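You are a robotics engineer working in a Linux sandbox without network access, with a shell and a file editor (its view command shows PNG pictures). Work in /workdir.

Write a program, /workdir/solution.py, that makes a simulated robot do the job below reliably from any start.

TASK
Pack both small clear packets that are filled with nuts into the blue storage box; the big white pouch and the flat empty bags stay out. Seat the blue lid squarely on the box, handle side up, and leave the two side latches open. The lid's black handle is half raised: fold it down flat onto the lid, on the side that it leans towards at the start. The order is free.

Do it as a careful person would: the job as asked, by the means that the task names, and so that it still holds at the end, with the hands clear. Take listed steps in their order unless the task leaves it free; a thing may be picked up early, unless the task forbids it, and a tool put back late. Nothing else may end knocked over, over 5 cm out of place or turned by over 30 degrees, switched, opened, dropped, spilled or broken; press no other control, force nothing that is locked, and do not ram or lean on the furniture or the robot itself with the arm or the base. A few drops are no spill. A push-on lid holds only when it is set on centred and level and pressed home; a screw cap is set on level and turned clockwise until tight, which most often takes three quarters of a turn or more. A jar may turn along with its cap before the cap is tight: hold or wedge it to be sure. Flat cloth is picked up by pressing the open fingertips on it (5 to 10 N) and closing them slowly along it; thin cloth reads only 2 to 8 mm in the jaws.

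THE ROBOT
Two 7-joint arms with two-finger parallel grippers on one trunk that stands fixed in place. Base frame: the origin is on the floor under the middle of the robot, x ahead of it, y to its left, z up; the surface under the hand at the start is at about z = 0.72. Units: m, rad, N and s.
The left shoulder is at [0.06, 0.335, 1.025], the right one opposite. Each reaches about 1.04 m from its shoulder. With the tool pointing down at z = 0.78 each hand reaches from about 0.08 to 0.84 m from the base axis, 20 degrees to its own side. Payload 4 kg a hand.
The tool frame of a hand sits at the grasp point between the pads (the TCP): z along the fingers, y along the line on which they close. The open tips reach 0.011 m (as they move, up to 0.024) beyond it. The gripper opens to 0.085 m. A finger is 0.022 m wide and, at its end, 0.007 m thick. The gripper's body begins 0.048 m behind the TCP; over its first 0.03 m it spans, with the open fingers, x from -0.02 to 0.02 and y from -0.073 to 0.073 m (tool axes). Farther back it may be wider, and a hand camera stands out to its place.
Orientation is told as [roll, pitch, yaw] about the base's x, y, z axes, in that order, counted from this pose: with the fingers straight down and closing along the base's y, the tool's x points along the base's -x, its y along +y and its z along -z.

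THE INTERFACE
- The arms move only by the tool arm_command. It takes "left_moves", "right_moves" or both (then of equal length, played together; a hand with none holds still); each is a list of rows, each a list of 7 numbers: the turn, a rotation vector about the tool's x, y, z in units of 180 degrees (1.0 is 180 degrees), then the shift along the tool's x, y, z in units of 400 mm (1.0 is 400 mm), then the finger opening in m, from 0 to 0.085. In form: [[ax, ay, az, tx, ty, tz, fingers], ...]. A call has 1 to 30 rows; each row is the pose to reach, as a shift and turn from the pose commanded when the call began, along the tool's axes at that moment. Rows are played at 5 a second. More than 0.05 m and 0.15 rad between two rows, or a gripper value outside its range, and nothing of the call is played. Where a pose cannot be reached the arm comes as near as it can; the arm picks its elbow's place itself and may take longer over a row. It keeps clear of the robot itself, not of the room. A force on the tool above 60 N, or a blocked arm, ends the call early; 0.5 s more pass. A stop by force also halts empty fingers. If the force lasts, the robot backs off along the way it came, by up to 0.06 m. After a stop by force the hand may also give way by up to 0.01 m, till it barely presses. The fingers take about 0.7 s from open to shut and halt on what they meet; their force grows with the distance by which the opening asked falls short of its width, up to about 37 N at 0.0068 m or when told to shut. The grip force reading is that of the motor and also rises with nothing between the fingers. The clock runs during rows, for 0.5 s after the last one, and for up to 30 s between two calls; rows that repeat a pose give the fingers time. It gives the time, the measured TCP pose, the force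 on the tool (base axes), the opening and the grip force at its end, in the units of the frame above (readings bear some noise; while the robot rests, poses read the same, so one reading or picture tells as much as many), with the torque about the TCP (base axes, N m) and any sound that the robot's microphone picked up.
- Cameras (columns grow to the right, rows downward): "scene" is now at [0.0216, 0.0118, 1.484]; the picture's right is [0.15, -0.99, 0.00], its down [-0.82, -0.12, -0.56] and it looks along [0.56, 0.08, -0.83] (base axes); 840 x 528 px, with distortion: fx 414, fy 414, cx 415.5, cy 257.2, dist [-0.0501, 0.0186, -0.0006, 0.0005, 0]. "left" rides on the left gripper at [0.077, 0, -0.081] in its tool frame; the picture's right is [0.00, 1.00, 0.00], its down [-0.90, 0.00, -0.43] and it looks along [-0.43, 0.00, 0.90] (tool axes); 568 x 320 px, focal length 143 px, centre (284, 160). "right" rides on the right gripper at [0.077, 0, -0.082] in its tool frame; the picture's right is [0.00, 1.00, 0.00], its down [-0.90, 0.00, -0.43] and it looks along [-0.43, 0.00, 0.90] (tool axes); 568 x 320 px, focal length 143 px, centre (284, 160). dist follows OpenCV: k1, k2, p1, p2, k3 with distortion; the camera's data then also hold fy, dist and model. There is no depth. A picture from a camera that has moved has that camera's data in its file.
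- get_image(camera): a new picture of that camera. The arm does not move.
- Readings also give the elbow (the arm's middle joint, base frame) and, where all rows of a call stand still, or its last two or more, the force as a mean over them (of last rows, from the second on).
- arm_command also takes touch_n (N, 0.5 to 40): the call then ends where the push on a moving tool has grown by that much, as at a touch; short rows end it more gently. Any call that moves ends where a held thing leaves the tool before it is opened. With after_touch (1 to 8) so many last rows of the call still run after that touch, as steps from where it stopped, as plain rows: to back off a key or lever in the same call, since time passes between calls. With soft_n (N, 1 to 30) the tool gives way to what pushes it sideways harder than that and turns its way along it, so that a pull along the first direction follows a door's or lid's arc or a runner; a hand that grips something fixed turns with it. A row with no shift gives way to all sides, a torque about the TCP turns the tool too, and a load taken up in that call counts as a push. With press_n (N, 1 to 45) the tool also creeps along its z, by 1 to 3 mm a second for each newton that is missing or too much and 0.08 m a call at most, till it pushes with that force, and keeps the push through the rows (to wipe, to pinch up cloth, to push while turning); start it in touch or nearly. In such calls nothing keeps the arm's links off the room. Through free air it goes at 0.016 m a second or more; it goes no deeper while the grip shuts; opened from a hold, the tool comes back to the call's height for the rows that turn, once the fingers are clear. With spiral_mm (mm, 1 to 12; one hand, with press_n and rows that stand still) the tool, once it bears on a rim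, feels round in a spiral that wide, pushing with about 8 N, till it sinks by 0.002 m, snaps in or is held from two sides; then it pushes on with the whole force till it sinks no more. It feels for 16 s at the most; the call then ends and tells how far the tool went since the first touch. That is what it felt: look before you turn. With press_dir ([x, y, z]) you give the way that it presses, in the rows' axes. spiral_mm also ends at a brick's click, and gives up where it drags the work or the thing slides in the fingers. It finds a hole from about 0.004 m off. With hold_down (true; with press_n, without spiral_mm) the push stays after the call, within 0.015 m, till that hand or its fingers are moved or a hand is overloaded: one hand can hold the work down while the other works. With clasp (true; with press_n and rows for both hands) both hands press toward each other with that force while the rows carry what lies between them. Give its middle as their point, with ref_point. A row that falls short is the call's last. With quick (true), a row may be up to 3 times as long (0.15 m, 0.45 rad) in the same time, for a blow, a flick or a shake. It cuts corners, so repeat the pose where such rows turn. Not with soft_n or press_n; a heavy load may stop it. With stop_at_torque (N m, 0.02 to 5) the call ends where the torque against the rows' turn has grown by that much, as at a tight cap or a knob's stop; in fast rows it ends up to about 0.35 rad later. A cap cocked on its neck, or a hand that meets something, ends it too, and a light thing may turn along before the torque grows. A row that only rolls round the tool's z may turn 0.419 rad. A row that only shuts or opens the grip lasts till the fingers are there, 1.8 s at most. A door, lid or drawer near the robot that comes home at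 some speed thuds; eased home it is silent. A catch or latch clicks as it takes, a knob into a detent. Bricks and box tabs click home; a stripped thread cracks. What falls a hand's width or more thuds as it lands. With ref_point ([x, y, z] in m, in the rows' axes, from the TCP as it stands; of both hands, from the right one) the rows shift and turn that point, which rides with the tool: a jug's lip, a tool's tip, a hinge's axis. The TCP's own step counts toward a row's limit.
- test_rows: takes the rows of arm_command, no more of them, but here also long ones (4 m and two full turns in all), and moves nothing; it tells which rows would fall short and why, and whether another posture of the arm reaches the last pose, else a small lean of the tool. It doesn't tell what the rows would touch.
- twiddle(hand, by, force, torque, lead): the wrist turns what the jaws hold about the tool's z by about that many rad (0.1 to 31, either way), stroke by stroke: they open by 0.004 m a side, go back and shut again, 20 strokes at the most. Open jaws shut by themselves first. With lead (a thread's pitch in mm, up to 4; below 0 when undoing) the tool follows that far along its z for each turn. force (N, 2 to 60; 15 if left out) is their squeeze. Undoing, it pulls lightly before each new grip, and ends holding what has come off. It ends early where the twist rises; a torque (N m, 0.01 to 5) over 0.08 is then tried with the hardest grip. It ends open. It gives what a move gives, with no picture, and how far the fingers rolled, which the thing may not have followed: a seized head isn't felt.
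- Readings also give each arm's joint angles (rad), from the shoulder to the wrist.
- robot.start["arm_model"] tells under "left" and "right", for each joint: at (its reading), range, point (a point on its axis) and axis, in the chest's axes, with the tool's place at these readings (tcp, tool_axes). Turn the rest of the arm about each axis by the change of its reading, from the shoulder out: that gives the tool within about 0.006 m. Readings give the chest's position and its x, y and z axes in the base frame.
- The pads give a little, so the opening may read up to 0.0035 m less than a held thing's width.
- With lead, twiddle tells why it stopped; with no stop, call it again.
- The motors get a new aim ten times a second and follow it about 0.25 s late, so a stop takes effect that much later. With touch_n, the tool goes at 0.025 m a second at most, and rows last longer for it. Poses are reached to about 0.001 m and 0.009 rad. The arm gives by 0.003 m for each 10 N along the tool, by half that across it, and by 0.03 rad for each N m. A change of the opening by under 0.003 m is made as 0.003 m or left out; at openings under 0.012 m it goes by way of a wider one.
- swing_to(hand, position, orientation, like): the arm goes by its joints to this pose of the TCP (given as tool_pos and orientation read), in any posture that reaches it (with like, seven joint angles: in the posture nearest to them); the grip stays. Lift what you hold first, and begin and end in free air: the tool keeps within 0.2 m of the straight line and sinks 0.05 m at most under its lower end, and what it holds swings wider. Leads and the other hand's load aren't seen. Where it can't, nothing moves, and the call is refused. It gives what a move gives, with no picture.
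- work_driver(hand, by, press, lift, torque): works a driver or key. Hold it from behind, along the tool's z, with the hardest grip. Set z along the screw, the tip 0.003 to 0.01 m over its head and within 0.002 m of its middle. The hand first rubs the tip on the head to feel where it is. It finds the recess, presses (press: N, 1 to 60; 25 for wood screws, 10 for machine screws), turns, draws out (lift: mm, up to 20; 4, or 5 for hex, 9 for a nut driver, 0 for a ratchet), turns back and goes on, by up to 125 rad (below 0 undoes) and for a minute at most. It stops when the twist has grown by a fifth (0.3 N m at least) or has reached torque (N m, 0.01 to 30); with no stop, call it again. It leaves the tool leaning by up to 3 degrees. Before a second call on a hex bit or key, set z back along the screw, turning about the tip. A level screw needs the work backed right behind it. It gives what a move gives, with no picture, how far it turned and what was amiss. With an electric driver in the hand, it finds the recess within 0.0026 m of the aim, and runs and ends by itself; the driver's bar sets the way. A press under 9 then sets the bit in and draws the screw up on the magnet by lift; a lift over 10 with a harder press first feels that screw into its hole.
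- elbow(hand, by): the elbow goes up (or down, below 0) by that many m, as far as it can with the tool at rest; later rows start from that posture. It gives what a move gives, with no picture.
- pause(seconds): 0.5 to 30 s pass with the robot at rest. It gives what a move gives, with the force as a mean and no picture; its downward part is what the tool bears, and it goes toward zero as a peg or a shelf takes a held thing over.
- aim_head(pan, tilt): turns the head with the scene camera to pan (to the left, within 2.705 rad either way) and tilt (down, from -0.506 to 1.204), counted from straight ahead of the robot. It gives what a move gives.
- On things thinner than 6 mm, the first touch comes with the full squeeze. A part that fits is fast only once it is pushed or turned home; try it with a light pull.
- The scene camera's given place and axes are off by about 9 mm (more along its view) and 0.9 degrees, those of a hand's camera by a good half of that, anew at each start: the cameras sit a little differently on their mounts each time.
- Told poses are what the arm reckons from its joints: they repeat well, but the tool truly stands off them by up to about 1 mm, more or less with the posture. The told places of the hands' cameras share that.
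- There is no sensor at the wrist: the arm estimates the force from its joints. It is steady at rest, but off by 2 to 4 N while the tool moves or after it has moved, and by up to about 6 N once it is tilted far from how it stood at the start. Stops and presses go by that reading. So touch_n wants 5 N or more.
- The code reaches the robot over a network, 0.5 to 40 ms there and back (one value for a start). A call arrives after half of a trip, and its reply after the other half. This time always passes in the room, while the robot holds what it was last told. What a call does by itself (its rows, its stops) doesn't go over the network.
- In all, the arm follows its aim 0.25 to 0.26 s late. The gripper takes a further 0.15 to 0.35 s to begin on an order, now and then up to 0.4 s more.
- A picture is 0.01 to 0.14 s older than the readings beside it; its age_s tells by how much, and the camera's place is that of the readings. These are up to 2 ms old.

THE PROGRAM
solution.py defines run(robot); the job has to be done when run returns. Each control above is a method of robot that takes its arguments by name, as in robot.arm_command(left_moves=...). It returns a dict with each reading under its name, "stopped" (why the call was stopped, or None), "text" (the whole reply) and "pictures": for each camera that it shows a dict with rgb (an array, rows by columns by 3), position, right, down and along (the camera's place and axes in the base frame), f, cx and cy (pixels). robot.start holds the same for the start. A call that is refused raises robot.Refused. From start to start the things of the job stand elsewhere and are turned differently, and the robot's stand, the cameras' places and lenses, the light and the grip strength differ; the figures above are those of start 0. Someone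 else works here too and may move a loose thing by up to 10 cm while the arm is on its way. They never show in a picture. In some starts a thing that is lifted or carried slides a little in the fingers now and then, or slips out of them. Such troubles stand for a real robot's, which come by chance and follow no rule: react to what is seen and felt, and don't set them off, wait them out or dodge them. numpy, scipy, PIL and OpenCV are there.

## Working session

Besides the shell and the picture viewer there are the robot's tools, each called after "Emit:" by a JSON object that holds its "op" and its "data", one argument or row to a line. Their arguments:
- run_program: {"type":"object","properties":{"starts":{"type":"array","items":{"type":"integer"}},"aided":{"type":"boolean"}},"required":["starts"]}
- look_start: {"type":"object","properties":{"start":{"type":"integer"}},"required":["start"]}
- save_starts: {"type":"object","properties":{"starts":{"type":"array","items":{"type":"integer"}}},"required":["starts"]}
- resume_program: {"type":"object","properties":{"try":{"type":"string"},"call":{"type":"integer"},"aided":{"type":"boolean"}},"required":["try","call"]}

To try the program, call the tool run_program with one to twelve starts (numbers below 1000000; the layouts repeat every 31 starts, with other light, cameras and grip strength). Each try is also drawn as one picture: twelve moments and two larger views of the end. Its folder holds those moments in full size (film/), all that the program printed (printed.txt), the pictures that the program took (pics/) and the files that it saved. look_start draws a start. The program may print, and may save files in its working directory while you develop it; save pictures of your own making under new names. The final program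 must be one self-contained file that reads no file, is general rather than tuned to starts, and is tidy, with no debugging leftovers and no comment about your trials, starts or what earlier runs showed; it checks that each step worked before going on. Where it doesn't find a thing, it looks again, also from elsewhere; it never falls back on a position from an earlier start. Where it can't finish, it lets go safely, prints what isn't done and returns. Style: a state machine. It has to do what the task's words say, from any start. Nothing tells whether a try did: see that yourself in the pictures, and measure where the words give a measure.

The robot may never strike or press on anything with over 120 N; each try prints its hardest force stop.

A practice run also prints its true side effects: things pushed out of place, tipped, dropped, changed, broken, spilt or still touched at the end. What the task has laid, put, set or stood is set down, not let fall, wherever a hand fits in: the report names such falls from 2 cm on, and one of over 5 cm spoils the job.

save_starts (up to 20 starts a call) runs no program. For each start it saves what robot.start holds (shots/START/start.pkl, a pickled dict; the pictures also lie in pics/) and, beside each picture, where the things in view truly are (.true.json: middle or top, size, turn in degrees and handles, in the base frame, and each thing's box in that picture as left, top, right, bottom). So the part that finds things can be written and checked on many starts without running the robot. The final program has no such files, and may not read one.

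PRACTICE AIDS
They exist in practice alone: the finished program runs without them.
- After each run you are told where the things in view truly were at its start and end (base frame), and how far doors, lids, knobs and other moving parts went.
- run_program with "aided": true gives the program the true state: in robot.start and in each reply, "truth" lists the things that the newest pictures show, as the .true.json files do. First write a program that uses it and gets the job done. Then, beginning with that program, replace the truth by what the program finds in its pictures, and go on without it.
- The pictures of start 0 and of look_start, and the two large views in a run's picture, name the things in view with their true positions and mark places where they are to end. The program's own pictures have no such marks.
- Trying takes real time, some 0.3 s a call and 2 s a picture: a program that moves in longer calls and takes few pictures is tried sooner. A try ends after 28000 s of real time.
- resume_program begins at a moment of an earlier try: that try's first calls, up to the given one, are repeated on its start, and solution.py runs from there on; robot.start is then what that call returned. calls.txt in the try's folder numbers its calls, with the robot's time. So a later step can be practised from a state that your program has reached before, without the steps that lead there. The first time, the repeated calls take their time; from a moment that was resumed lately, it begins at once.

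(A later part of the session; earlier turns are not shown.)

```bash
cd /workdir && ls && cat build.sh && wc -l src/*.py dev/*.py && cat src/10_geometry.py src/20_hand.py
```

```text
__pycache__
build.sh
dev
pics
runs
shots
solution.py
src
start0
summ.py
#!/bin/bash
cd /workdir; cat src/[0-9]*.py > solution.py; [ "$1" = dev ] && cat dev/debug.py >> solution.py; python -m py_compile solution.py && wc -l solution.py
  121 src/10_geometry.py
  141 src/20_hand.py
  215 src/30_vision.py
   29 src/35_handle.py
   73 src/40_packets.py
  156 src/50_planning.py
  125 src/60_scene.py
  349 src/70_job.py
   50 dev/base.py
   67 dev/debug.py
   21 dev/ex1.py
   39 dev/ex2.py
   35 dev/ex3.py
   27 dev/ex4.py
   28 dev/ex5.py
   32 dev/lib.py
   16 dev/mont.py
   20 dev/t1.py
   15 dev/t10.py
   13 dev/t11.py
   19 dev/t12.py
   10 dev/t2.py
   21 dev/t3.py
   52 dev/t4.py
   11 dev/t5.py
   34 dev/t6.py
    9 dev/t7.py
   18 dev/t8.py
   10 dev/t9.py
   20 dev/util.py
 1776 total
import itertools
from collections import namedtuple
from enum import Enum, auto

import cv2
import numpy as np
from scipy import ndimage
from scipy.spatial.transform import Rotation

# ---------------------------------------------------------------- geometry
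# A pose is a 4 x 4 matrix in the base frame.  Units: m, rad, N.

TABLE_Z = 0.72
UP = np.array([0.0, 0.0, 1.0])
TOOL_DOWN = np.diag([-1.0, 1.0, -1.0])


def unit(v):
    return np.asarray(v, float) / np.linalg.norm(v, axis=-1, keepdims=True)


def rot(vector):
    return cv2.Rodrigues(np.asarray(vector, float))[0]


def rotvec(matrix):
    return Rotation.from_matrix(matrix).as_rotvec()


def wrap(angle, period=2 * np.pi):
    return (angle + period / 2) % period - period / 2


def pose(position, axes=np.eye(3)):
    T = np.eye(4)
    T[:3, :3], T[:3, 3] = axes, position
    return T


def flat_pose(x, y, z, yaw):
    return pose([x, y, z], rot(yaw * UP))


def inverse(T):
    return pose(-T[:3, :3].T @ T[:3, 3], T[:3, :3].T)


def apply(T, points):
    return np.asarray(points, float) @ T[:3, :3].T + T[:3, 3]


def shifted(T, shift):
    """T moved along the base's axes."""
    return pose(T[:3, 3] + shift, T[:3, :3])


def at_height(T, z):
    return shifted(T, (z - T[2, 3]) * UP)


def nudged(T, step):
    """T moved and turned along its own axes."""
    return T @ pose(step[:3], rot(step[3:]))


def yaw_of(T):
    return np.arctan2(T[1, 0], T[0, 0])


def tilt_of(T):
    return np.arccos(min(1.0, abs(T[2, 2])))


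def gap(A, B):
    """Distance and angle between two poses."""
    return np.linalg.norm(A[:3, 3] - B[:3, 3]), np.linalg.norm(rotvec(A[:3, :3].T @ B[:3, :3]))


def heading(azimuth):
    return np.array([np.cos(azimuth), np.sin(azimuth)])


def tool_axes(yaw, lean=(0.0, 0.0)):
    """Fingers down, turned by yaw, then leant to point along the level vector lean (rad)."""
    return rot([lean[1], -lean[0], 0.0]) @ rot(yaw * UP) @ TOOL_DOWN


def leaning(azimuth, tilt):
    """Fingers leant towards the azimuth by tilt, with the camera on the upper side."""
    return tool_axes(azimuth + np.pi, tilt * heading(azimuth))


def yaw_and_lean(T):
    """The inverse of tool_axes."""
    z = T[:3, 2]
    lean = z[:2] / max(np.hypot(*z[:2]), 1e-9) * np.arccos(np.clip(-z[2], -1, 1))
    return yaw_of(rot([-lean[1], lean[0], 0.0]) @ T[:3, :3] @ TOOL_DOWN), lean


def outline_distance(x, y, half_x, half_y, radius):
    """Signed distance from a rounded rectangle, negative inside."""
    a, b = np.abs(x) - half_x + radius, np.abs(y) - half_y + radius
    return np.hypot(np.maximum(a, 0), np.maximum(b, 0)) + np.minimum(np.maximum(a, b), 0) - radius


def outline(half_x, half_y, radius, z, per_side=28, per_corner=4):
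    """Points round a rounded rectangle at height z, and their outward normals."""
    points, normals = [], []
    corners = [np.array([sx * (half_x - radius), sy * (half_y - radius)])
               for sx, sy in ((1, -1), (1, 1), (-1, 1), (-1, -1))]
    for side in range(4):
        a, b = corners[side], corners[(side + 1) % 4]
        spots = [(a + (b - a) * t, side) for t in np.linspace(0, 1, per_side)]
        spots += [(b, side + (k + 1) / (per_corner + 1)) for k in range(per_corner)]
        for centre, quarter in spots:
            normal = heading(quarter * np.pi / 2)
            points.append([*(centre + radius * normal), z])
            normals.append([*normal, 0.0])
    return np.array(points), np.array(normals)


# ---------------------------------------------------------------- arms

class Trouble(Exception):
    """A step did not go as planned."""


class Hand:
    """One arm: its readings, its reach and its moves."""

    ROLL_STOP = -0.25        # roll at which the last joint has its stop
    PARK = (0.33, 0.47, 1.02)
    TRAVEL_Z = 0.95          # a hand this high clears everything on the table

    def __init__(self, rig, side):
        self.rig, self.side = rig, side
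        self.sign = 1 if side == "left" else -1
        model = rig.robot.start["arm_model"][side]
        points = np.array(model["point"])
        self.shoulder = points[1] + rig.robot.start["chest position"]
        self.length = np.linalg.norm(points[3] - points[1]) + np.linalg.norm(points[5] - points[3])
        self.wrist_to_tcp = np.linalg.norm(points[5] - model["tcp"])
        self.opening = 0.085

    def reading(self, name):
        return self.rig.last[f"{self.side}_{name}"]

    @property
    def tool(self):
        turn = Rotation.from_euler("xyz", self.reading("orientation")).as_matrix()
        return pose(self.reading("tool_pos"), turn @ TOOL_DOWN)

    def wrist(self, T):
        return T[:3, 3] - self.wrist_to_tcp * T[:3, 2]

    def slack(self, T, shifts=0.0):
        """How much farther the wrist could stretch at the pose T, or at T moved by each of the shifts."""
        return self.length - np.linalg.norm(self.wrist(T) + shifts - self.shoulder, axis=-1)

    def drawn_in(self, T):
        """T, moved level towards the shoulder if it is too far out."""
        x, y, z = self.wrist(T) - self.shoulder
        excess = np.hypot(x, y) - np.sqrt(max((self.length - 0.008) ** 2 - z * z, 0))
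        return shifted(T, -max(excess, 0) * unit([x, y, 0.0]))

    def bearing(self, position):
        return np.arctan2(position[1] - self.shoulder[1], position[0] - self.shoulder[0])

    def roll(self, T):
        """The tool's turn from the wrist's stop, 0 to 2 pi; near pi the camera is on the far side."""
        bearing = self.bearing(self.wrist(T))
        return (self.sign * (yaw_and_lean(T)[0] - bearing) - self.ROLL_STOP) % (2 * np.pi)

    def roll_room(self, T):
        return np.pi - abs(self.roll(T) - np.pi)

    def turn(self, A, B):
        """The change of yaw from A to B that does not pass the wrist's stop."""
        short = wrap(yaw_and_lean(B)[0] - yaw_and_lean(A)[0])
        return short + 2 * np.pi * round((self.sign * (self.roll(B) - self.roll(A)) - short) / (2 * np.pi))

    def between(self, A, B, stride, level=False):
        """Poses from A to B; with level the hand turns about the vertical, so its load stays level."""
        (yaw, lean_a), lean_b = yaw_and_lean(A), yaw_and_lean(B)[1]
        distance, angle = gap(A, B)
        turn = self.turn(A, B) if angle > 0.3 else wrap(yaw_and_lean(B)[0] - yaw)
        spin = turn if level else 0.0
        lean_b = rot(-spin * UP)[:2, :2] @ lean_b
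        sweep = np.hypot(turn, np.linalg.norm(lean_b - lean_a))
        count = int(np.ceil(max(distance / stride, sweep / min(0.125, 5 * stride), 1)))
        return [pose(A[:3, 3] + t * (B[:3, 3] - A[:3, 3]),
                     rot(t * spin * UP) @ tool_axes(yaw + t * (turn - spin), lean_a + t * (lean_b - lean_a)))
                for t in np.arange(1, count + 1) / count]

    def route(self, goals, stride, level=False):
        ends = [self.tool] + [self.drawn_in(goal) for goal in goals]
        return [self.drawn_in(T) for A, B in zip(ends, ends[1:]) for T in self.between(A, B, stride, level)]

    def rows(self, poses):
        start = inverse(self.tool)
        return {f"{self.side}_moves": [[*(rotvec(S[:3, :3]) / np.pi).tolist(), *(S[:3, 3] / 0.4).tolist(), self.opening]
                                       for S in (start @ T for T in poses)]}

    def play(self, poses, **options):
        """Runs through the poses; returns why the arm stopped early, or None."""
        for first in range(0, len(poses), 30):
            stopped = self.rig.call("arm_command", **self.rows(poses[first:first + 30]), **options)["stopped"]
            if stopped:
                return stopped
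        return None

    def go(self, *goals, stride=0.035, level=False):
        """A move through free air, which has to arrive."""
        poses = self.route(goals, stride, level)
        stopped = self.play(poses)
        distance, angle = gap(self.tool, poses[-1])
        if stopped or distance > 0.015 or angle > 0.06:
            raise Trouble(f"the {self.side} hand did not arrive: {stopped or 'out of reach'}")

    def travel(self, goal, **options):
        """Goes to the goal, over the things on the table unless it is close by."""
        distance, angle = gap(self.tool, goal)
        over = [at_height(T, self.TRAVEL_Z) for T in (self.tool, goal) if T[2, 3] < self.TRAVEL_Z]
        self.go(*(over if distance > 0.025 or angle > 0.2 else []), goal, **options)

    def feel(self, *goals, force=7.0, stride=0.005):
        """A slow move that ends at a touch; returns why it ended early, or None."""
        return self.play(self.route(goals, stride), touch_n=force)

    def grip(self, opening):
        self.opening = float(opening)
        self.rig.call("arm_command", **{f"{self.side}_moves": [[0.0] * 6 + [self.opening]] * 2})
        return self.reading("grip_width")

    def park(self):
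        position = np.array(self.PARK) * [1, self.sign, 1]
        goal = pose(position, tool_axes(self.bearing(position) + self.sign * 2.0))
        if gap(self.tool, goal)[0] > 0.02:
            self.travel(goal)


class Rig:
    """The robot, with its newest readings."""

    def __init__(self, robot):
        self.robot, self.last = robot, robot.start
        self.hands = [Hand(self, "left"), Hand(self, "right")]
        self.balance = {camera: white_balance(data["rgb"]) for camera, data in robot.start["pictures"].items()}

    def call(self, name, **arguments):
        try:
            reply = getattr(self.robot, name)(**arguments)
        except self.robot.Refused as refusal:
            raise Trouble(f"{name} was refused: {refusal}")
        if "left_tool_pos" in reply:
            self.last = reply
        return reply

    def picture(self, camera):
        return Picture(camera, self.call("get_image", camera=camera)["pictures"][camera], self.balance[camera])
```

```bash
cd /workdir && cat src/30_vision.py src/35_handle.py
```

```text
# ---------------------------------------------------------------- seeing

def white_balance(rgb):
    """Gains that make the commonest light colour of a picture grey."""
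    colours = rgb[::2, ::2].reshape(-1, 3).astype(float)
    light = colours.mean(1)
    cast = np.log(colours[(light > np.percentile(light, 60)) & (colours.max(1) < 240)] + 1)
    cast -= cast.mean(1, keepdims=True)
    middle = np.median(cast, axis=0)
    for radius in (0.15, 0.08, 0.05):
        near = np.linalg.norm(cast - middle, axis=1) < radius
        middle = np.median(cast[near], axis=0) if near.any() else middle
    return np.exp(-np.clip(middle, -0.15, 0.15))


class Picture:
    """One camera picture; view is the camera's pose, as well as it is known."""

    def __init__(self, camera, data, balance):
        self.camera = camera
        self.rgb = (data["rgb"] * balance).astype(np.float32)
        axes = np.column_stack([data["right"], data["down"], data["along"]])
        self.told = self.view = pose(data["position"], Rotation.from_matrix(axes).as_matrix())
        self.focal = np.array([data["f"], data.get("fy", data["f"])], float)
        self.centre = np.array([data["cx"], data["cy"]], float) - 0.5
        self.distortion = data.get("dist", np.zeros(5))

    def pixels(self, points):
        """Pixels of points in the camera's frame; those out of view are marked far outside."""
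        depth = np.maximum(points[..., 2], 1e-3)
        x, y = points[..., 0] / depth, points[..., 1] / depth
        k1, k2, p1, p2, k3 = self.distortion
        r2 = np.minimum(x * x + y * y, 9.0)
        gain = 1 + r2 * (k1 + r2 * (k2 + r2 * k3))
        uv = np.stack([x * gain + 2 * p1 * x * y + p2 * (r2 + 2 * x * x),
                       y * gain + 2 * p2 * x * y + p1 * (r2 + 2 * y * y)], -1) * self.focal + self.centre
        return np.where(r2[..., None] < 9.0, uv, -1000.0)

    def project(self, points):
        return self.pixels(apply(inverse(self.view), points))

    def contains(self, uv, border=2):
        height, width = self.rgb.shape[:2]
        return np.all((uv >= border) & (uv <= np.array([width, height]) - 1 - border), axis=-1)

    def colours(self, uv):
        """Colours at a two-dimensional array of pixels; black outside the picture."""
        return cv2.remap(self.rgb, uv.astype(np.float32), None, cv2.INTER_LINEAR)

    def from_above(self, grid, z):
        """The picture laid on the level plane z at the grid's points, and where it covers that plane."""
        uv = self.project(np.dstack([grid, np.full(grid.shape[:2], z)]))
        return self.colours(uv), self.contains(uv)


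def plane_grid(centre, half, cell):
    """Points (x, y) round centre; rows run along x and columns along y."""
    axes = [c + cell * np.arange(-round(h / cell), round(h / cell) + 1) for c, h in zip(centre, half)]
    return np.dstack(np.meshgrid(*axes, indexing="ij"))


def blueness(rgb):
    """0 for what is not the blue plastic, 1 for what is."""
    r, g, b = rgb[..., 0], rgb[..., 1], rgb[..., 2]
    return np.clip(((2 * b - r - g) / (2 * b + r + g + 24) - 0.04) / 0.07, 0, 1)


def peaks(score, count, apart):
    """Indices of the highest separate peaks of an array."""
    tops = np.argwhere(score == ndimage.maximum_filter(score, apart))
    return [tuple(i) for i in tops[np.argsort(-score[tuple(tops.T)])[:count]]]


class Shape:
    """A blue thing as a stack of rounded rectangles (half x, half y, radius, z), the top one first."""

    def __init__(self, *sizes, skip=0.0):
        """The outline is not used within skip of the middle of the short sides."""
        self.sizes = sizes
        top, normals = outline(*sizes[0])
        plain = np.abs(top[:, 1]) >= skip
        self.rings, self.normals = np.array([outline(*size)[0][plain] for size in sizes]), normals[plain]

    def silhouette(self, eye):
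        """Points on the outline as seen from eye (own frame), with their outward normals."""
        rays = self.rings - eye
        outermost = np.argmax(np.arctan2(np.sum(rays * self.normals, -1), -rays[..., 2]), axis=0)
        return self.rings[outermost, np.arange(len(outermost))], self.normals


# Box and lid have their origin in the middle of their foot, and x along their long sides.
BOX_HEIGHT = 0.12
BOX_RIM = (0.1185, 0.0995, 0.0256)
BOX_FOOT = (0.0952, 0.0762, 0.016)
LID_HEIGHT = 0.016
LID_RIM = (0.124, 0.105, 0.0263)
LID_TOP = (0.1228, 0.1041, 0.026)
BOX = Shape((*BOX_RIM, BOX_HEIGHT), (*BOX_RIM, BOX_HEIGHT - 0.0065), (*BOX_FOOT, 0.0), skip=0.04)
LID = Shape((*LID_TOP, LID_HEIGHT), (*LID_RIM, 0.0))


def blue_edges(picture, uv, outward, reach):
    """How far along outward (pixels) the blue ends near each point; NaN where no such edge is."""
    along = outward[:, None, ::-1] * [-1, 1]

    def profile(steps):
        lines = uv[:, None] + steps[..., None] * outward[:, None]
        return np.mean([picture.colours(lines + k * along) for k in (-1, 0, 1)], axis=0)

    steps = np.arange(-reach - 3, reach + 4.51, 0.5)
    blue = blueness(profile(steps[None]))
    drop = np.minimum(blue[:, :-15], blue[:, 3:-12]) - np.maximum(blue[:, 15:], blue[:, 12:-3])
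    best = np.argmax(drop - 0.3 * np.abs(blue[:, 7:-8] - 0.5) - 0.1 * np.abs(steps[6:-9]) / reach, axis=1)
    offset = steps[best + 6]
    for _ in range(2):
        window = profile(offset[:, None] + np.arange(-2, 2.01, 0.5))
        chroma = 2 * window[..., 2] - window[..., 0] - window[..., 1]
        share = (chroma - chroma[:, -1:]) / np.maximum(chroma[:, :1] - chroma[:, -1:], 1)
        offset = offset + 0.5 * (np.clip(share, 0, 1).sum(1) - 4.5)
    found = (drop[np.arange(len(uv)), best] > 0.55) & picture.contains(uv + offset[:, None] * outward, 5)
    return np.where(found, offset, np.nan)


Fit = namedtuple("Fit", "picture name place mount covariance support")


class Tracker:
    """Kalman filter over the cameras' mounting errors and the poses of box and lid."""

    SLOTS = {name: slice(6 * i, 6 * i + 6) for i, name in enumerate(("left", "right", "scene", "box", "lid"))}

    def __init__(self):
        hand, head = [0.0035, 0.0035, 0.005] + [0.005] * 3, [0.005, 0.005, 0.009] + [0.01] * 3
        self.poses = {name: np.eye(4) for name in self.SLOTS}
        self.covariance = np.diag(np.square(hand + hand + head + [1.0] * 12))

    def aim(self, picture):
        picture.view = picture.told @ self.poses[picture.camera]
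        return picture

    def fit(self, picture, name, shape, guess=None, spread=None, reach=0.012):
        """Fits a shape's outline.  With guess and spread, what was known of its pose is dropped."""
        thing, camera = self.SLOTS[name], self.SLOTS[picture.camera]
        prior = np.zeros((37, 37))
        prior[:30, :30] = self.covariance
        prior[30:, 30:] = np.diag(np.square([0.0005] * 3 + [0.001] * 3 + [0.3]))    # this picture's own errors
        if guess is None:
            guess = self.poses[name]
        else:
            prior[thing, :] = prior[:, thing] = 0
            prior[thing, thing] = np.diag(np.square(spread))
        information, state = np.linalg.inv(prior), np.zeros(37)
        pixel = np.linalg.norm(guess[:3, 3] - picture.told[:3, 3]) / picture.focal[0]
        widest = int(np.clip(reach / pixel, 3, 24))
        for window in [widest] * 2 + [max(3, widest // 2)] * 2 + [max(3, widest // 4), 3, 2, 2]:
            view = nudged(nudged(picture.told @ self.poses[picture.camera], state[camera]), state[30:36])
            seen = inverse(view) @ nudged(guess, state[thing])
            own, normals = shape.silhouette(inverse(seen)[:3, 3])
            points = apply(seen, own)
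            uv = picture.pixels(points)
            along = picture.pixels(apply(seen, own + 0.001 * np.cross(UP, normals))) - uv
            outward = unit(along[:, ::-1] * [-1, 1] + 1e-9)
            offset = blue_edges(picture, uv, outward, window) - state[36]
            used = np.isfinite(offset)
            by_point = np.stack([np.sum((picture.pixels(points + 1e-4 * axis) - uv) * outward, -1) / 1e-4
                                 for axis in np.eye(3)], -1)[used]
            by_own = by_point @ seen[:3, :3]
            J = np.zeros((used.sum(), 37))
            J[:, thing] = np.hstack([by_own, np.cross(own[used], by_own)])
            J[:, camera] = J[:, 30:36] = -np.hstack([by_point, np.cross(points[used], by_point)])
            J[:, 36] = 1
            miss, step = offset[used], np.zeros(37)
            for _ in range(3):
                weight = 1 / (1 + ((miss - J @ step) / (0.3 * window)) ** 2) ** 2
                normal = information + (J.T * weight) @ J
                step = np.linalg.solve(normal, (J.T * weight) @ miss - information @ state)
            state += step
        support = np.sum(np.abs(miss - J @ step) < 0.8) / len(shape.normals)
        return Fit(picture, name, nudged(guess, state[thing]), state[:30], np.linalg.inv(normal)[:30, :30], support)

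    def expect(self, name, place, spread):
        """Sets what is known of a thing's pose."""
        thing = self.SLOTS[name]
        self.poses[name] = place
        self.covariance[thing, :] = self.covariance[:, thing] = 0
        self.covariance[thing, thing] = np.diag(np.square(spread))

    def accept(self, fit):
        for name, slot in self.SLOTS.items():
            self.poses[name] = nudged(self.poses[name], fit.mount[slot])
        self.poses[fit.name], self.covariance = fit.place, fit.covariance
        self.aim(fit.picture)


def search_blue(picture, shape, base_z, centre, half, count=4):
    """Likely poses of a level shape whose foot is at base_z, from how its rings lie on the blue."""
    cell = 0.005
    grid = plane_grid(centre, np.add(half, 0.17), cell)
    patch = plane_grid((0, 0), (0.17, 0.17), cell)
    yaws = np.arange(0, np.pi, np.pi / 30)
    score = np.zeros((len(yaws), *grid.shape[:2]), np.float32)
    for *size, z in (shape.sizes[0], shape.sizes[-1]):
        colours, covered = picture.from_above(grid, base_z + z)
        other = ((1 - blueness(colours)) * covered).astype(np.float32)
        blue = covered.astype(np.float32) - other
        for k, yaw in enumerate(yaws):
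            local = patch @ rot(yaw * UP)[:2, :2]
            distance = outline_distance(local[..., 0], local[..., 1], *size)
            inner, outer = (distance > -0.025) & (distance < 0), (distance > 0) & (distance < 0.015)
            score[k] += cv2.filter2D(blue - other, -1, (inner / inner.sum()).astype(np.float32))
            score[k] -= cv2.filter2D(blue, -1, (outer / outer.sum()).astype(np.float32))
    score[:, np.any(np.abs(grid - centre) > half, axis=-1)] = -9
    return [flat_pose(*grid[i, j], base_z, yaws[k]) for k, i, j in peaks(score, count, 7)]


HANDLE_RADIUS = 0.037      # from the hinge, which runs along the lid's x, to the bar
BAR_RADIUS = 0.0055


def handle_point(angle, x=0.0, radius=HANDLE_RADIUS):
    """A point of the handle in the lid's frame; at angle 0 the handle lies flat towards +y."""
    return np.stack(np.broadcast_arrays(x, radius * np.cos(angle), LID_HEIGHT + radius * np.sin(angle)), -1)


def handle_angle(pictures, lid):
    """The angle at which the handle best covers a grey line on the blue lid, and how clear that line is."""
    x = np.linspace(-0.062, 0.062, 41)
    angles = np.radians(np.arange(-8.0, 189.0))
    line = apply(lid, handle_point(angles[:, None], x, np.interp(np.abs(x), [0.047, 0.066], [HANDLE_RADIUS, 0.014])))
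    score = np.zeros(len(angles))
    for picture in pictures:
        across = unit(np.cross(np.gradient(line, axis=1), line - picture.view[:3, 3]))

        def tint(*offsets):
            rgb = np.mean([picture.colours(picture.project(line + offset * across)) for offset in offsets], axis=0)
            return np.maximum(rgb[..., 2] - rgb[..., 0], 0) / (rgb[..., 2] + rgb[..., 0] + 24)

        flanks = np.minimum(tint(-0.011, -0.008), tint(0.008, 0.011))
        ridge = np.maximum(flanks - tint(-0.004, -0.002, 0.0, 0.002, 0.004), 0)
        score += ridge.mean(1) / (np.median(flanks) + 0.05) / len(pictures)
    best = np.argmax(ndimage.gaussian_filter1d(score, 2.0))
    return angles[best], score[best]
```

```bash
cd /workdir && cat src/40_packets.py src/50_planning.py
```

```text
PACKET_HALF = np.array([0.0475, 0.0325, 0.01])    # a packet's x runs along its length
Packet = namedtuple("Packet", "place score")


def ramp(value, low, high):
    return np.clip((value - low) / (high - low), 0, 1)


def nuts_and_film(colours, cell, dark):
    """Per pixel, 0 to 1: is it a nut behind film, is it bare film.  dark is the table's level."""
    r, g, b = np.moveaxis(cv2.GaussianBlur(colours, (0, 0), 0.0015 / cell), -1, 0)
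    pale = ramp(np.minimum(g, b) / dark, 1.5, 2.0)
    yellow = cv2.morphologyEx(np.maximum(g - b, 0), cv2.MORPH_TOPHAT, np.ones((round(0.06 / cell) | 1,) * 2))
    nuts = ramp(yellow / (b + 10), 0.05, 0.12) * ramp((r - g) / (b + 10), 0.02, 0.06)
    vivid = ramp((g - b) / (b + 10), 0.45, 0.6)    # print, not nuts behind milky film
    return pale * nuts * (1 - vivid) - vivid, pale * ramp(np.abs(r - b) / (b + 10), 0.2, 0.12)


def find_packets(picture, z, centre, half, cell=0.002):
    """Packets near the level z, best first: pale patches of a packet's size with nuts in their middle."""
    grid = plane_grid(centre, np.add(half, 0.08), cell)
    colours, covered = picture.from_above(grid, z)
    if not covered.any():
        return []
    darkest = cv2.medianBlur(colours, 3).min(-1)
    nuts, film = nuts_and_film(colours, cell, np.percentile(darkest[covered], 30) + 3)
    pale = np.log(darkest + 10)
    patch = plane_grid((0, 0), (0.06, 0.06), cell)
    yaws = np.arange(0, np.pi, np.pi / 24)
    score = np.zeros((len(yaws), *pale.shape), np.float32)

    def mean(image, inside, outside=None):
        kernel = inside / inside.sum() - (0 if outside is None else outside / outside.sum())
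        return cv2.filter2D(image, -1, kernel.astype(np.float32))

    for k, yaw in enumerate(yaws):
        local = patch @ rot(yaw * UP)[:2, :2]
        for axis, sign in itertools.product((0, 1), (-1, 1)):
            out = sign * local[..., axis] - PACKET_HALF[axis] + 0.002
            beside = np.abs(local[..., 1 - axis]) < PACKET_HALF[1 - axis] - 0.003
            step = mean(pale, beside & (out < 0) & (out > -0.012), beside & (out > 0) & (out < 0.007))
            score[k] += np.tanh(step / 0.3) / 4
        depth = -outline_distance(local[..., 0], local[..., 1], *PACKET_HALF[:2], 0.0)
        filled = mean(nuts, depth > 0.01) - mean(np.abs(nuts), (depth < 0.003) & (depth > -0.008))
        score[k] *= np.tanh(np.maximum(filled, 0) / 0.15) * ramp(mean(film, (depth > 0) & (depth < 0.012)), 0.1, 0.45)
    score[:, np.any(np.abs(grid - centre) > half, axis=-1) | ~covered] = 0
    best = score.max(0)
    return [Packet(flat_pose(*grid[i, j], z, yaws[np.argmax(score[:, i, j])]), best[i, j])
            for i, j in peaks(best, 4, round(0.08 / cell)) if best[i, j] > 0.05]


def packet_area_in_box(picture, box):
    """How much of the box's floor is covered by something pale, in packets."""
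    cell = 0.003
    grid = plane_grid((0, 0), BOX_FOOT[:2], cell)
    colours = picture.colours(picture.project(apply(box, np.dstack([grid, np.full(grid.shape[:2], 0.02)]))))
    nuts, film = nuts_and_film(colours, cell, np.percentile(colours.min(-1), 20) + 3)
    return np.sum(np.maximum(nuts, 0)) * cell ** 2 / (4 * PACKET_HALF[0] * PACKET_HALF[1]), np.sum(film) * cell ** 2 / (4 * PACKET_HALF[0] * PACKET_HALF[1])


def bare_spot(picture):
    """The middle of a clear patch of table, as wide as the lid and close to both arms."""
    cell, middle = 0.005, np.array([0.42, -0.04])
    grid = plane_grid(middle, (0.26, 0.4), cell)
    colours, covered = picture.from_above(grid, TABLE_Z)
    shade = np.log(cv2.medianBlur(colours, 5) + 10)
    bare = covered & (np.abs(shade - np.median(shade[covered], axis=0)).max(-1) < 0.4)
    disc = np.linalg.norm(plane_grid((0, 0), (0.17, 0.17), cell), axis=-1) < 0.165
    score = cv2.filter2D(bare.astype(np.float32), -1, (disc / disc.sum()).astype(np.float32))
    score -= np.linalg.norm((grid - middle) * [1.0, 0.4], axis=-1)
    return grid[np.unravel_index(np.argmax(score), score.shape)]


# ---------------------------------------------------------------- planning

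WIDE = 0.085               # openings of the fingers
PACKET_GRIP = 0.03
PACKET_RELEASE = 0.065
HANDLE_OPENING = 0.035
MIN_SLACK = 0.012          # how far from full stretch an arm stays
MIN_ROLL_ROOM = 0.3        # how far from its stop a wrist stays
BOX_FLOOR = 0.005
BOX_LATCHES = (0.168, 0.036, 0.005)
SEAT_HEIGHT = 0.113        # of the seated lid's foot above the box's foot

Grip = namedtuple("Grip", "cost hand held target")    # held: the thing's pose in the tool's frame


def tip_reach(opening):
    """How far the fingertips stand out beyond the TCP."""
    return np.interp(opening, [0.0, 0.03, 0.05, 0.085], [0.024, 0.023, 0.0195, 0.011])


def block_edges(low, high, step=0.018):
    axes = [np.linspace(a, b, int((b - a) / step) + 2) for a, b in zip(low, high)]
    points = np.array(list(itertools.product(*axes)))
    return points[np.sum((points == low) | (points == high), axis=1) >= 2]


def hand_points(opening):
    """Points on the edges of blocks that hold the hand, in the tool's frame."""
    blocks = [(-0.011, 0.011, opening / 2 + 0.009, -0.02, tip_reach(opening)),       # fingers
              (-0.018, 0.018, opening / 2 + 0.03, -0.045, -0.02),                    # their links
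              (-0.02, 0.02, 0.065 + 1.6 * opening ** 2, -0.095, -0.045),             # knuckles
              (-0.042, 0.042, 0.033, -0.14, -0.088),                                 # body
              (-0.058, -0.03, 0.025, -0.125, -0.081),                                # camera clamp
              (0.06, 0.105, 0.022, -0.125, -0.073),                                  # camera
              (-0.046, 0.075, 0.045, -0.22, -0.135)]                                 # wrist
    return np.vstack([block_edges((x0, -y, z0), (x1, y, z1)) for x0, x1, y, z0, z1 in blocks])


def box_clearance(box, points):
    """The least distance of a set of points from the box's walls, rim and latches."""
    x, y, z = np.moveaxis(apply(inverse(box), points), -1, 0)
    narrowing = 0.01 + 0.0155 * np.clip(1 - z / BOX_HEIGHT, 0, 1)
    inside = -outline_distance(x, y, BOX_RIM[0] - narrowing, BOX_RIM[1] - narrowing, 0.016)
    outside = np.minimum(outline_distance(x, y, *BOX_RIM), outline_distance(x, y, *BOX_LATCHES))
    aside, above = np.maximum(inside, outside), z - BOX_HEIGHT
    return np.where(above > 0, np.hypot(above, np.maximum(aside, 0)), aside).min(-1)


def within_limits(hand, T):
    return hand.slack(T) > MIN_SLACK and hand.roll_room(T) > MIN_ROLL_ROOM


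def least_tilt(hand, make_pose, slack=MIN_SLACK):
    """The first pose make_pose(tilt) that the hand reaches."""
    for tilt in np.radians(np.arange(0, 66, 2.5)):
        if hand.slack(make_pose(tilt)) > slack:
            return make_pose(tilt)
    raise Trouble(f"a place is out of the {hand.side} hand's reach")


def plan_packet_grip(hand, packet, box, offset):
    """The tool's pose that grips a packet across its width, offset from its middle towards the camera."""
    body, plans = hand_points(WIDE), []
    for azimuth, tilt in itertools.product(yaw_of(packet) + np.array([0, np.pi]), np.radians(np.arange(-15, 41, 5))):
        axes = leaning(azimuth, tilt)
        tips = np.append(packet[:2, 3] + offset * heading(azimuth), TABLE_Z + 0.011 * abs(np.sin(tilt)))
        T = pose(tips - tip_reach(PACKET_GRIP) * axes[:, 2], axes)
        if within_limits(hand, T):
            tight = max(0.014 - box_clearance(box, apply(shifted(T, -0.01 * UP), body)), 0)
            plans.append((abs(tilt) + 0.3 * (tilt < 0) + 80 * tight + 0.2 * abs(hand.roll(T) - np.pi), T))
    if not plans:
        raise Trouble("a packet is out of reach")
    return min(plans, key=lambda plan: plan[0])[1]


def plan_release(hand, box, held, floor):
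    """The tool's pose that brings a held packet closest to the height floor in the box, after the fall that is left."""
    body = hand_points(PACKET_RELEASE)
    packet = apply(held, block_edges(-PACKET_HALF, PACKET_HALF, 0.04))
    spots = plane_grid((0, 0), (0.06, 0.04), 0.01).reshape(-1, 2)
    spots = np.column_stack([spots, np.zeros(len(spots))]) @ box[:3, :3].T
    best_cost, best = np.inf, (np.inf, None)
    for tilt, swing in itertools.product(np.radians(np.arange(0, 56, 5)), np.radians(np.arange(-75, 76, 15))):
        axes = leaning(hand.bearing(box[:3, 3]) + swing, tilt)
        for fall in np.arange(0, 0.06, 0.004):
            cost = fall + 0.015 * tilt + 0.002 * abs(swing)
            T = pose(np.append(box[:2, 3], floor + PACKET_HALF[2] + fall) - axes @ held[:3, 3], axes)
            shifts = spots[hand.slack(T, spots) > MIN_SLACK]
            lowest = min(apply(T, body)[:, 2].min() + 0.002, apply(T, packet)[:, 2].min() + 0.01)
            if cost > best_cost or lowest < floor:
                continue
            shifts = shifts[box_clearance(box, apply(T, packet) + shifts[:, None]) > 0.003]
            if len(shifts):
                clearance = box_clearance(box, apply(T, body) + shifts[:, None])
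                costs = cost + 0.6 * np.maximum(0.015 - clearance, 0) + 0.03 * np.linalg.norm(shifts, axis=1)
                costs[clearance < 0.006] = np.inf
                if costs.min() < best_cost:
                    best_cost, best = costs.min(), (fall, shifted(T, shifts[np.argmin(costs)]))
    if np.isinf(best_cost):
        raise Trouble("the hand cannot reach into the box")
    return best


def handle_grips(angle):
    """Poses of the tool in the lid's frame that grip the handle's bar, each with a cost."""
    body, grips = hand_points(HANDLE_OPENING), []
    for tilt in np.radians(np.arange(0, 56, 5)):
        for azimuth, flip in itertools.product(np.radians(np.arange(0, 360 if tilt else 1, 15)), (-1, 1)):
            z = np.append(np.sin(tilt) * heading(azimuth), -np.cos(tilt))
            y = flip * unit(np.cross([1.0, 0.0, 0.0], z))
            T = pose(handle_point(angle) - 0.006 * z, np.column_stack([np.cross(y, z), y, z]))
            camera_height = apply(T, [0.077, 0.0, -0.081])[2]
            if apply(T, body)[:, 2].min() > LID_HEIGHT + 0.001 and camera_height > 0.09:
                grips.append((tilt + 0.2 * abs(z[1]) - 2 * (camera_height - 0.13), T))
    return grips


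def plan_lid_grips(hands, lid, angle, box, targets):
    """Ways to take the lid by its handle and set it down at one of the targets, best first."""
    body, plans = hand_points(HANDLE_OPENING), []
    for (cost, grip), hand in itertools.product(handle_grips(angle), hands):
        start = lid @ grip
        if not within_limits(hand, start):
            continue
        for target in targets:
            end = target @ grip
            if within_limits(hand, end) and hand.slack(end, 0.03 * UP) > MIN_SLACK:
                approach = np.vstack([body, body - [0, 0, 0.04]])
                if box_clearance(box, apply(start, approach)) > 0.012:
                    stretch = max(0.03 - min(hand.slack(start), hand.slack(end)), 0)
                    plans.append(Grip(cost + 0.06 * abs(hand.turn(start, end)) + 4 * stretch, hand, inverse(grip), target))
    return sorted(plans, key=lambda plan: plan.cost)


def seats_on(box):
    return [box @ flat_pose(0, 0, SEAT_HEIGHT, yaw) for yaw in (0, np.pi)]


def way_out(lid, box):
    """The least level shift after which the lid can rise clear of the box's rim and latches."""
    if lid[2, 3] > TABLE_Z + 0.08:
        return np.zeros(3)
    rim = apply(at_height(lid, TABLE_Z + BOX_HEIGHT), LID.rings[-1])
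    shifts = plane_grid((0, 0), (0.08, 0.08), 0.01).reshape(-1, 2)
    shifts = np.column_stack([shifts, np.zeros(len(shifts))])
    tight = np.maximum(0.015 - box_clearance(box, rim + shifts[:, None]), 0)
    return shifts[np.argmin(np.linalg.norm(shifts, axis=1) + 20 * tight + 0.2 * shifts[:, 0])]


def fingertips_on(point, azimuth, tilt):
    """The tool's pose at which the shut fingertips bear on a point from above."""
    axes = leaning(azimuth, tilt)
    bearing_point = [-0.011 * min(tilt / 0.5, 1.0) * 0.7, 0.0, tip_reach(0.0)]
    return pose(point - axes @ bearing_point, axes)
```

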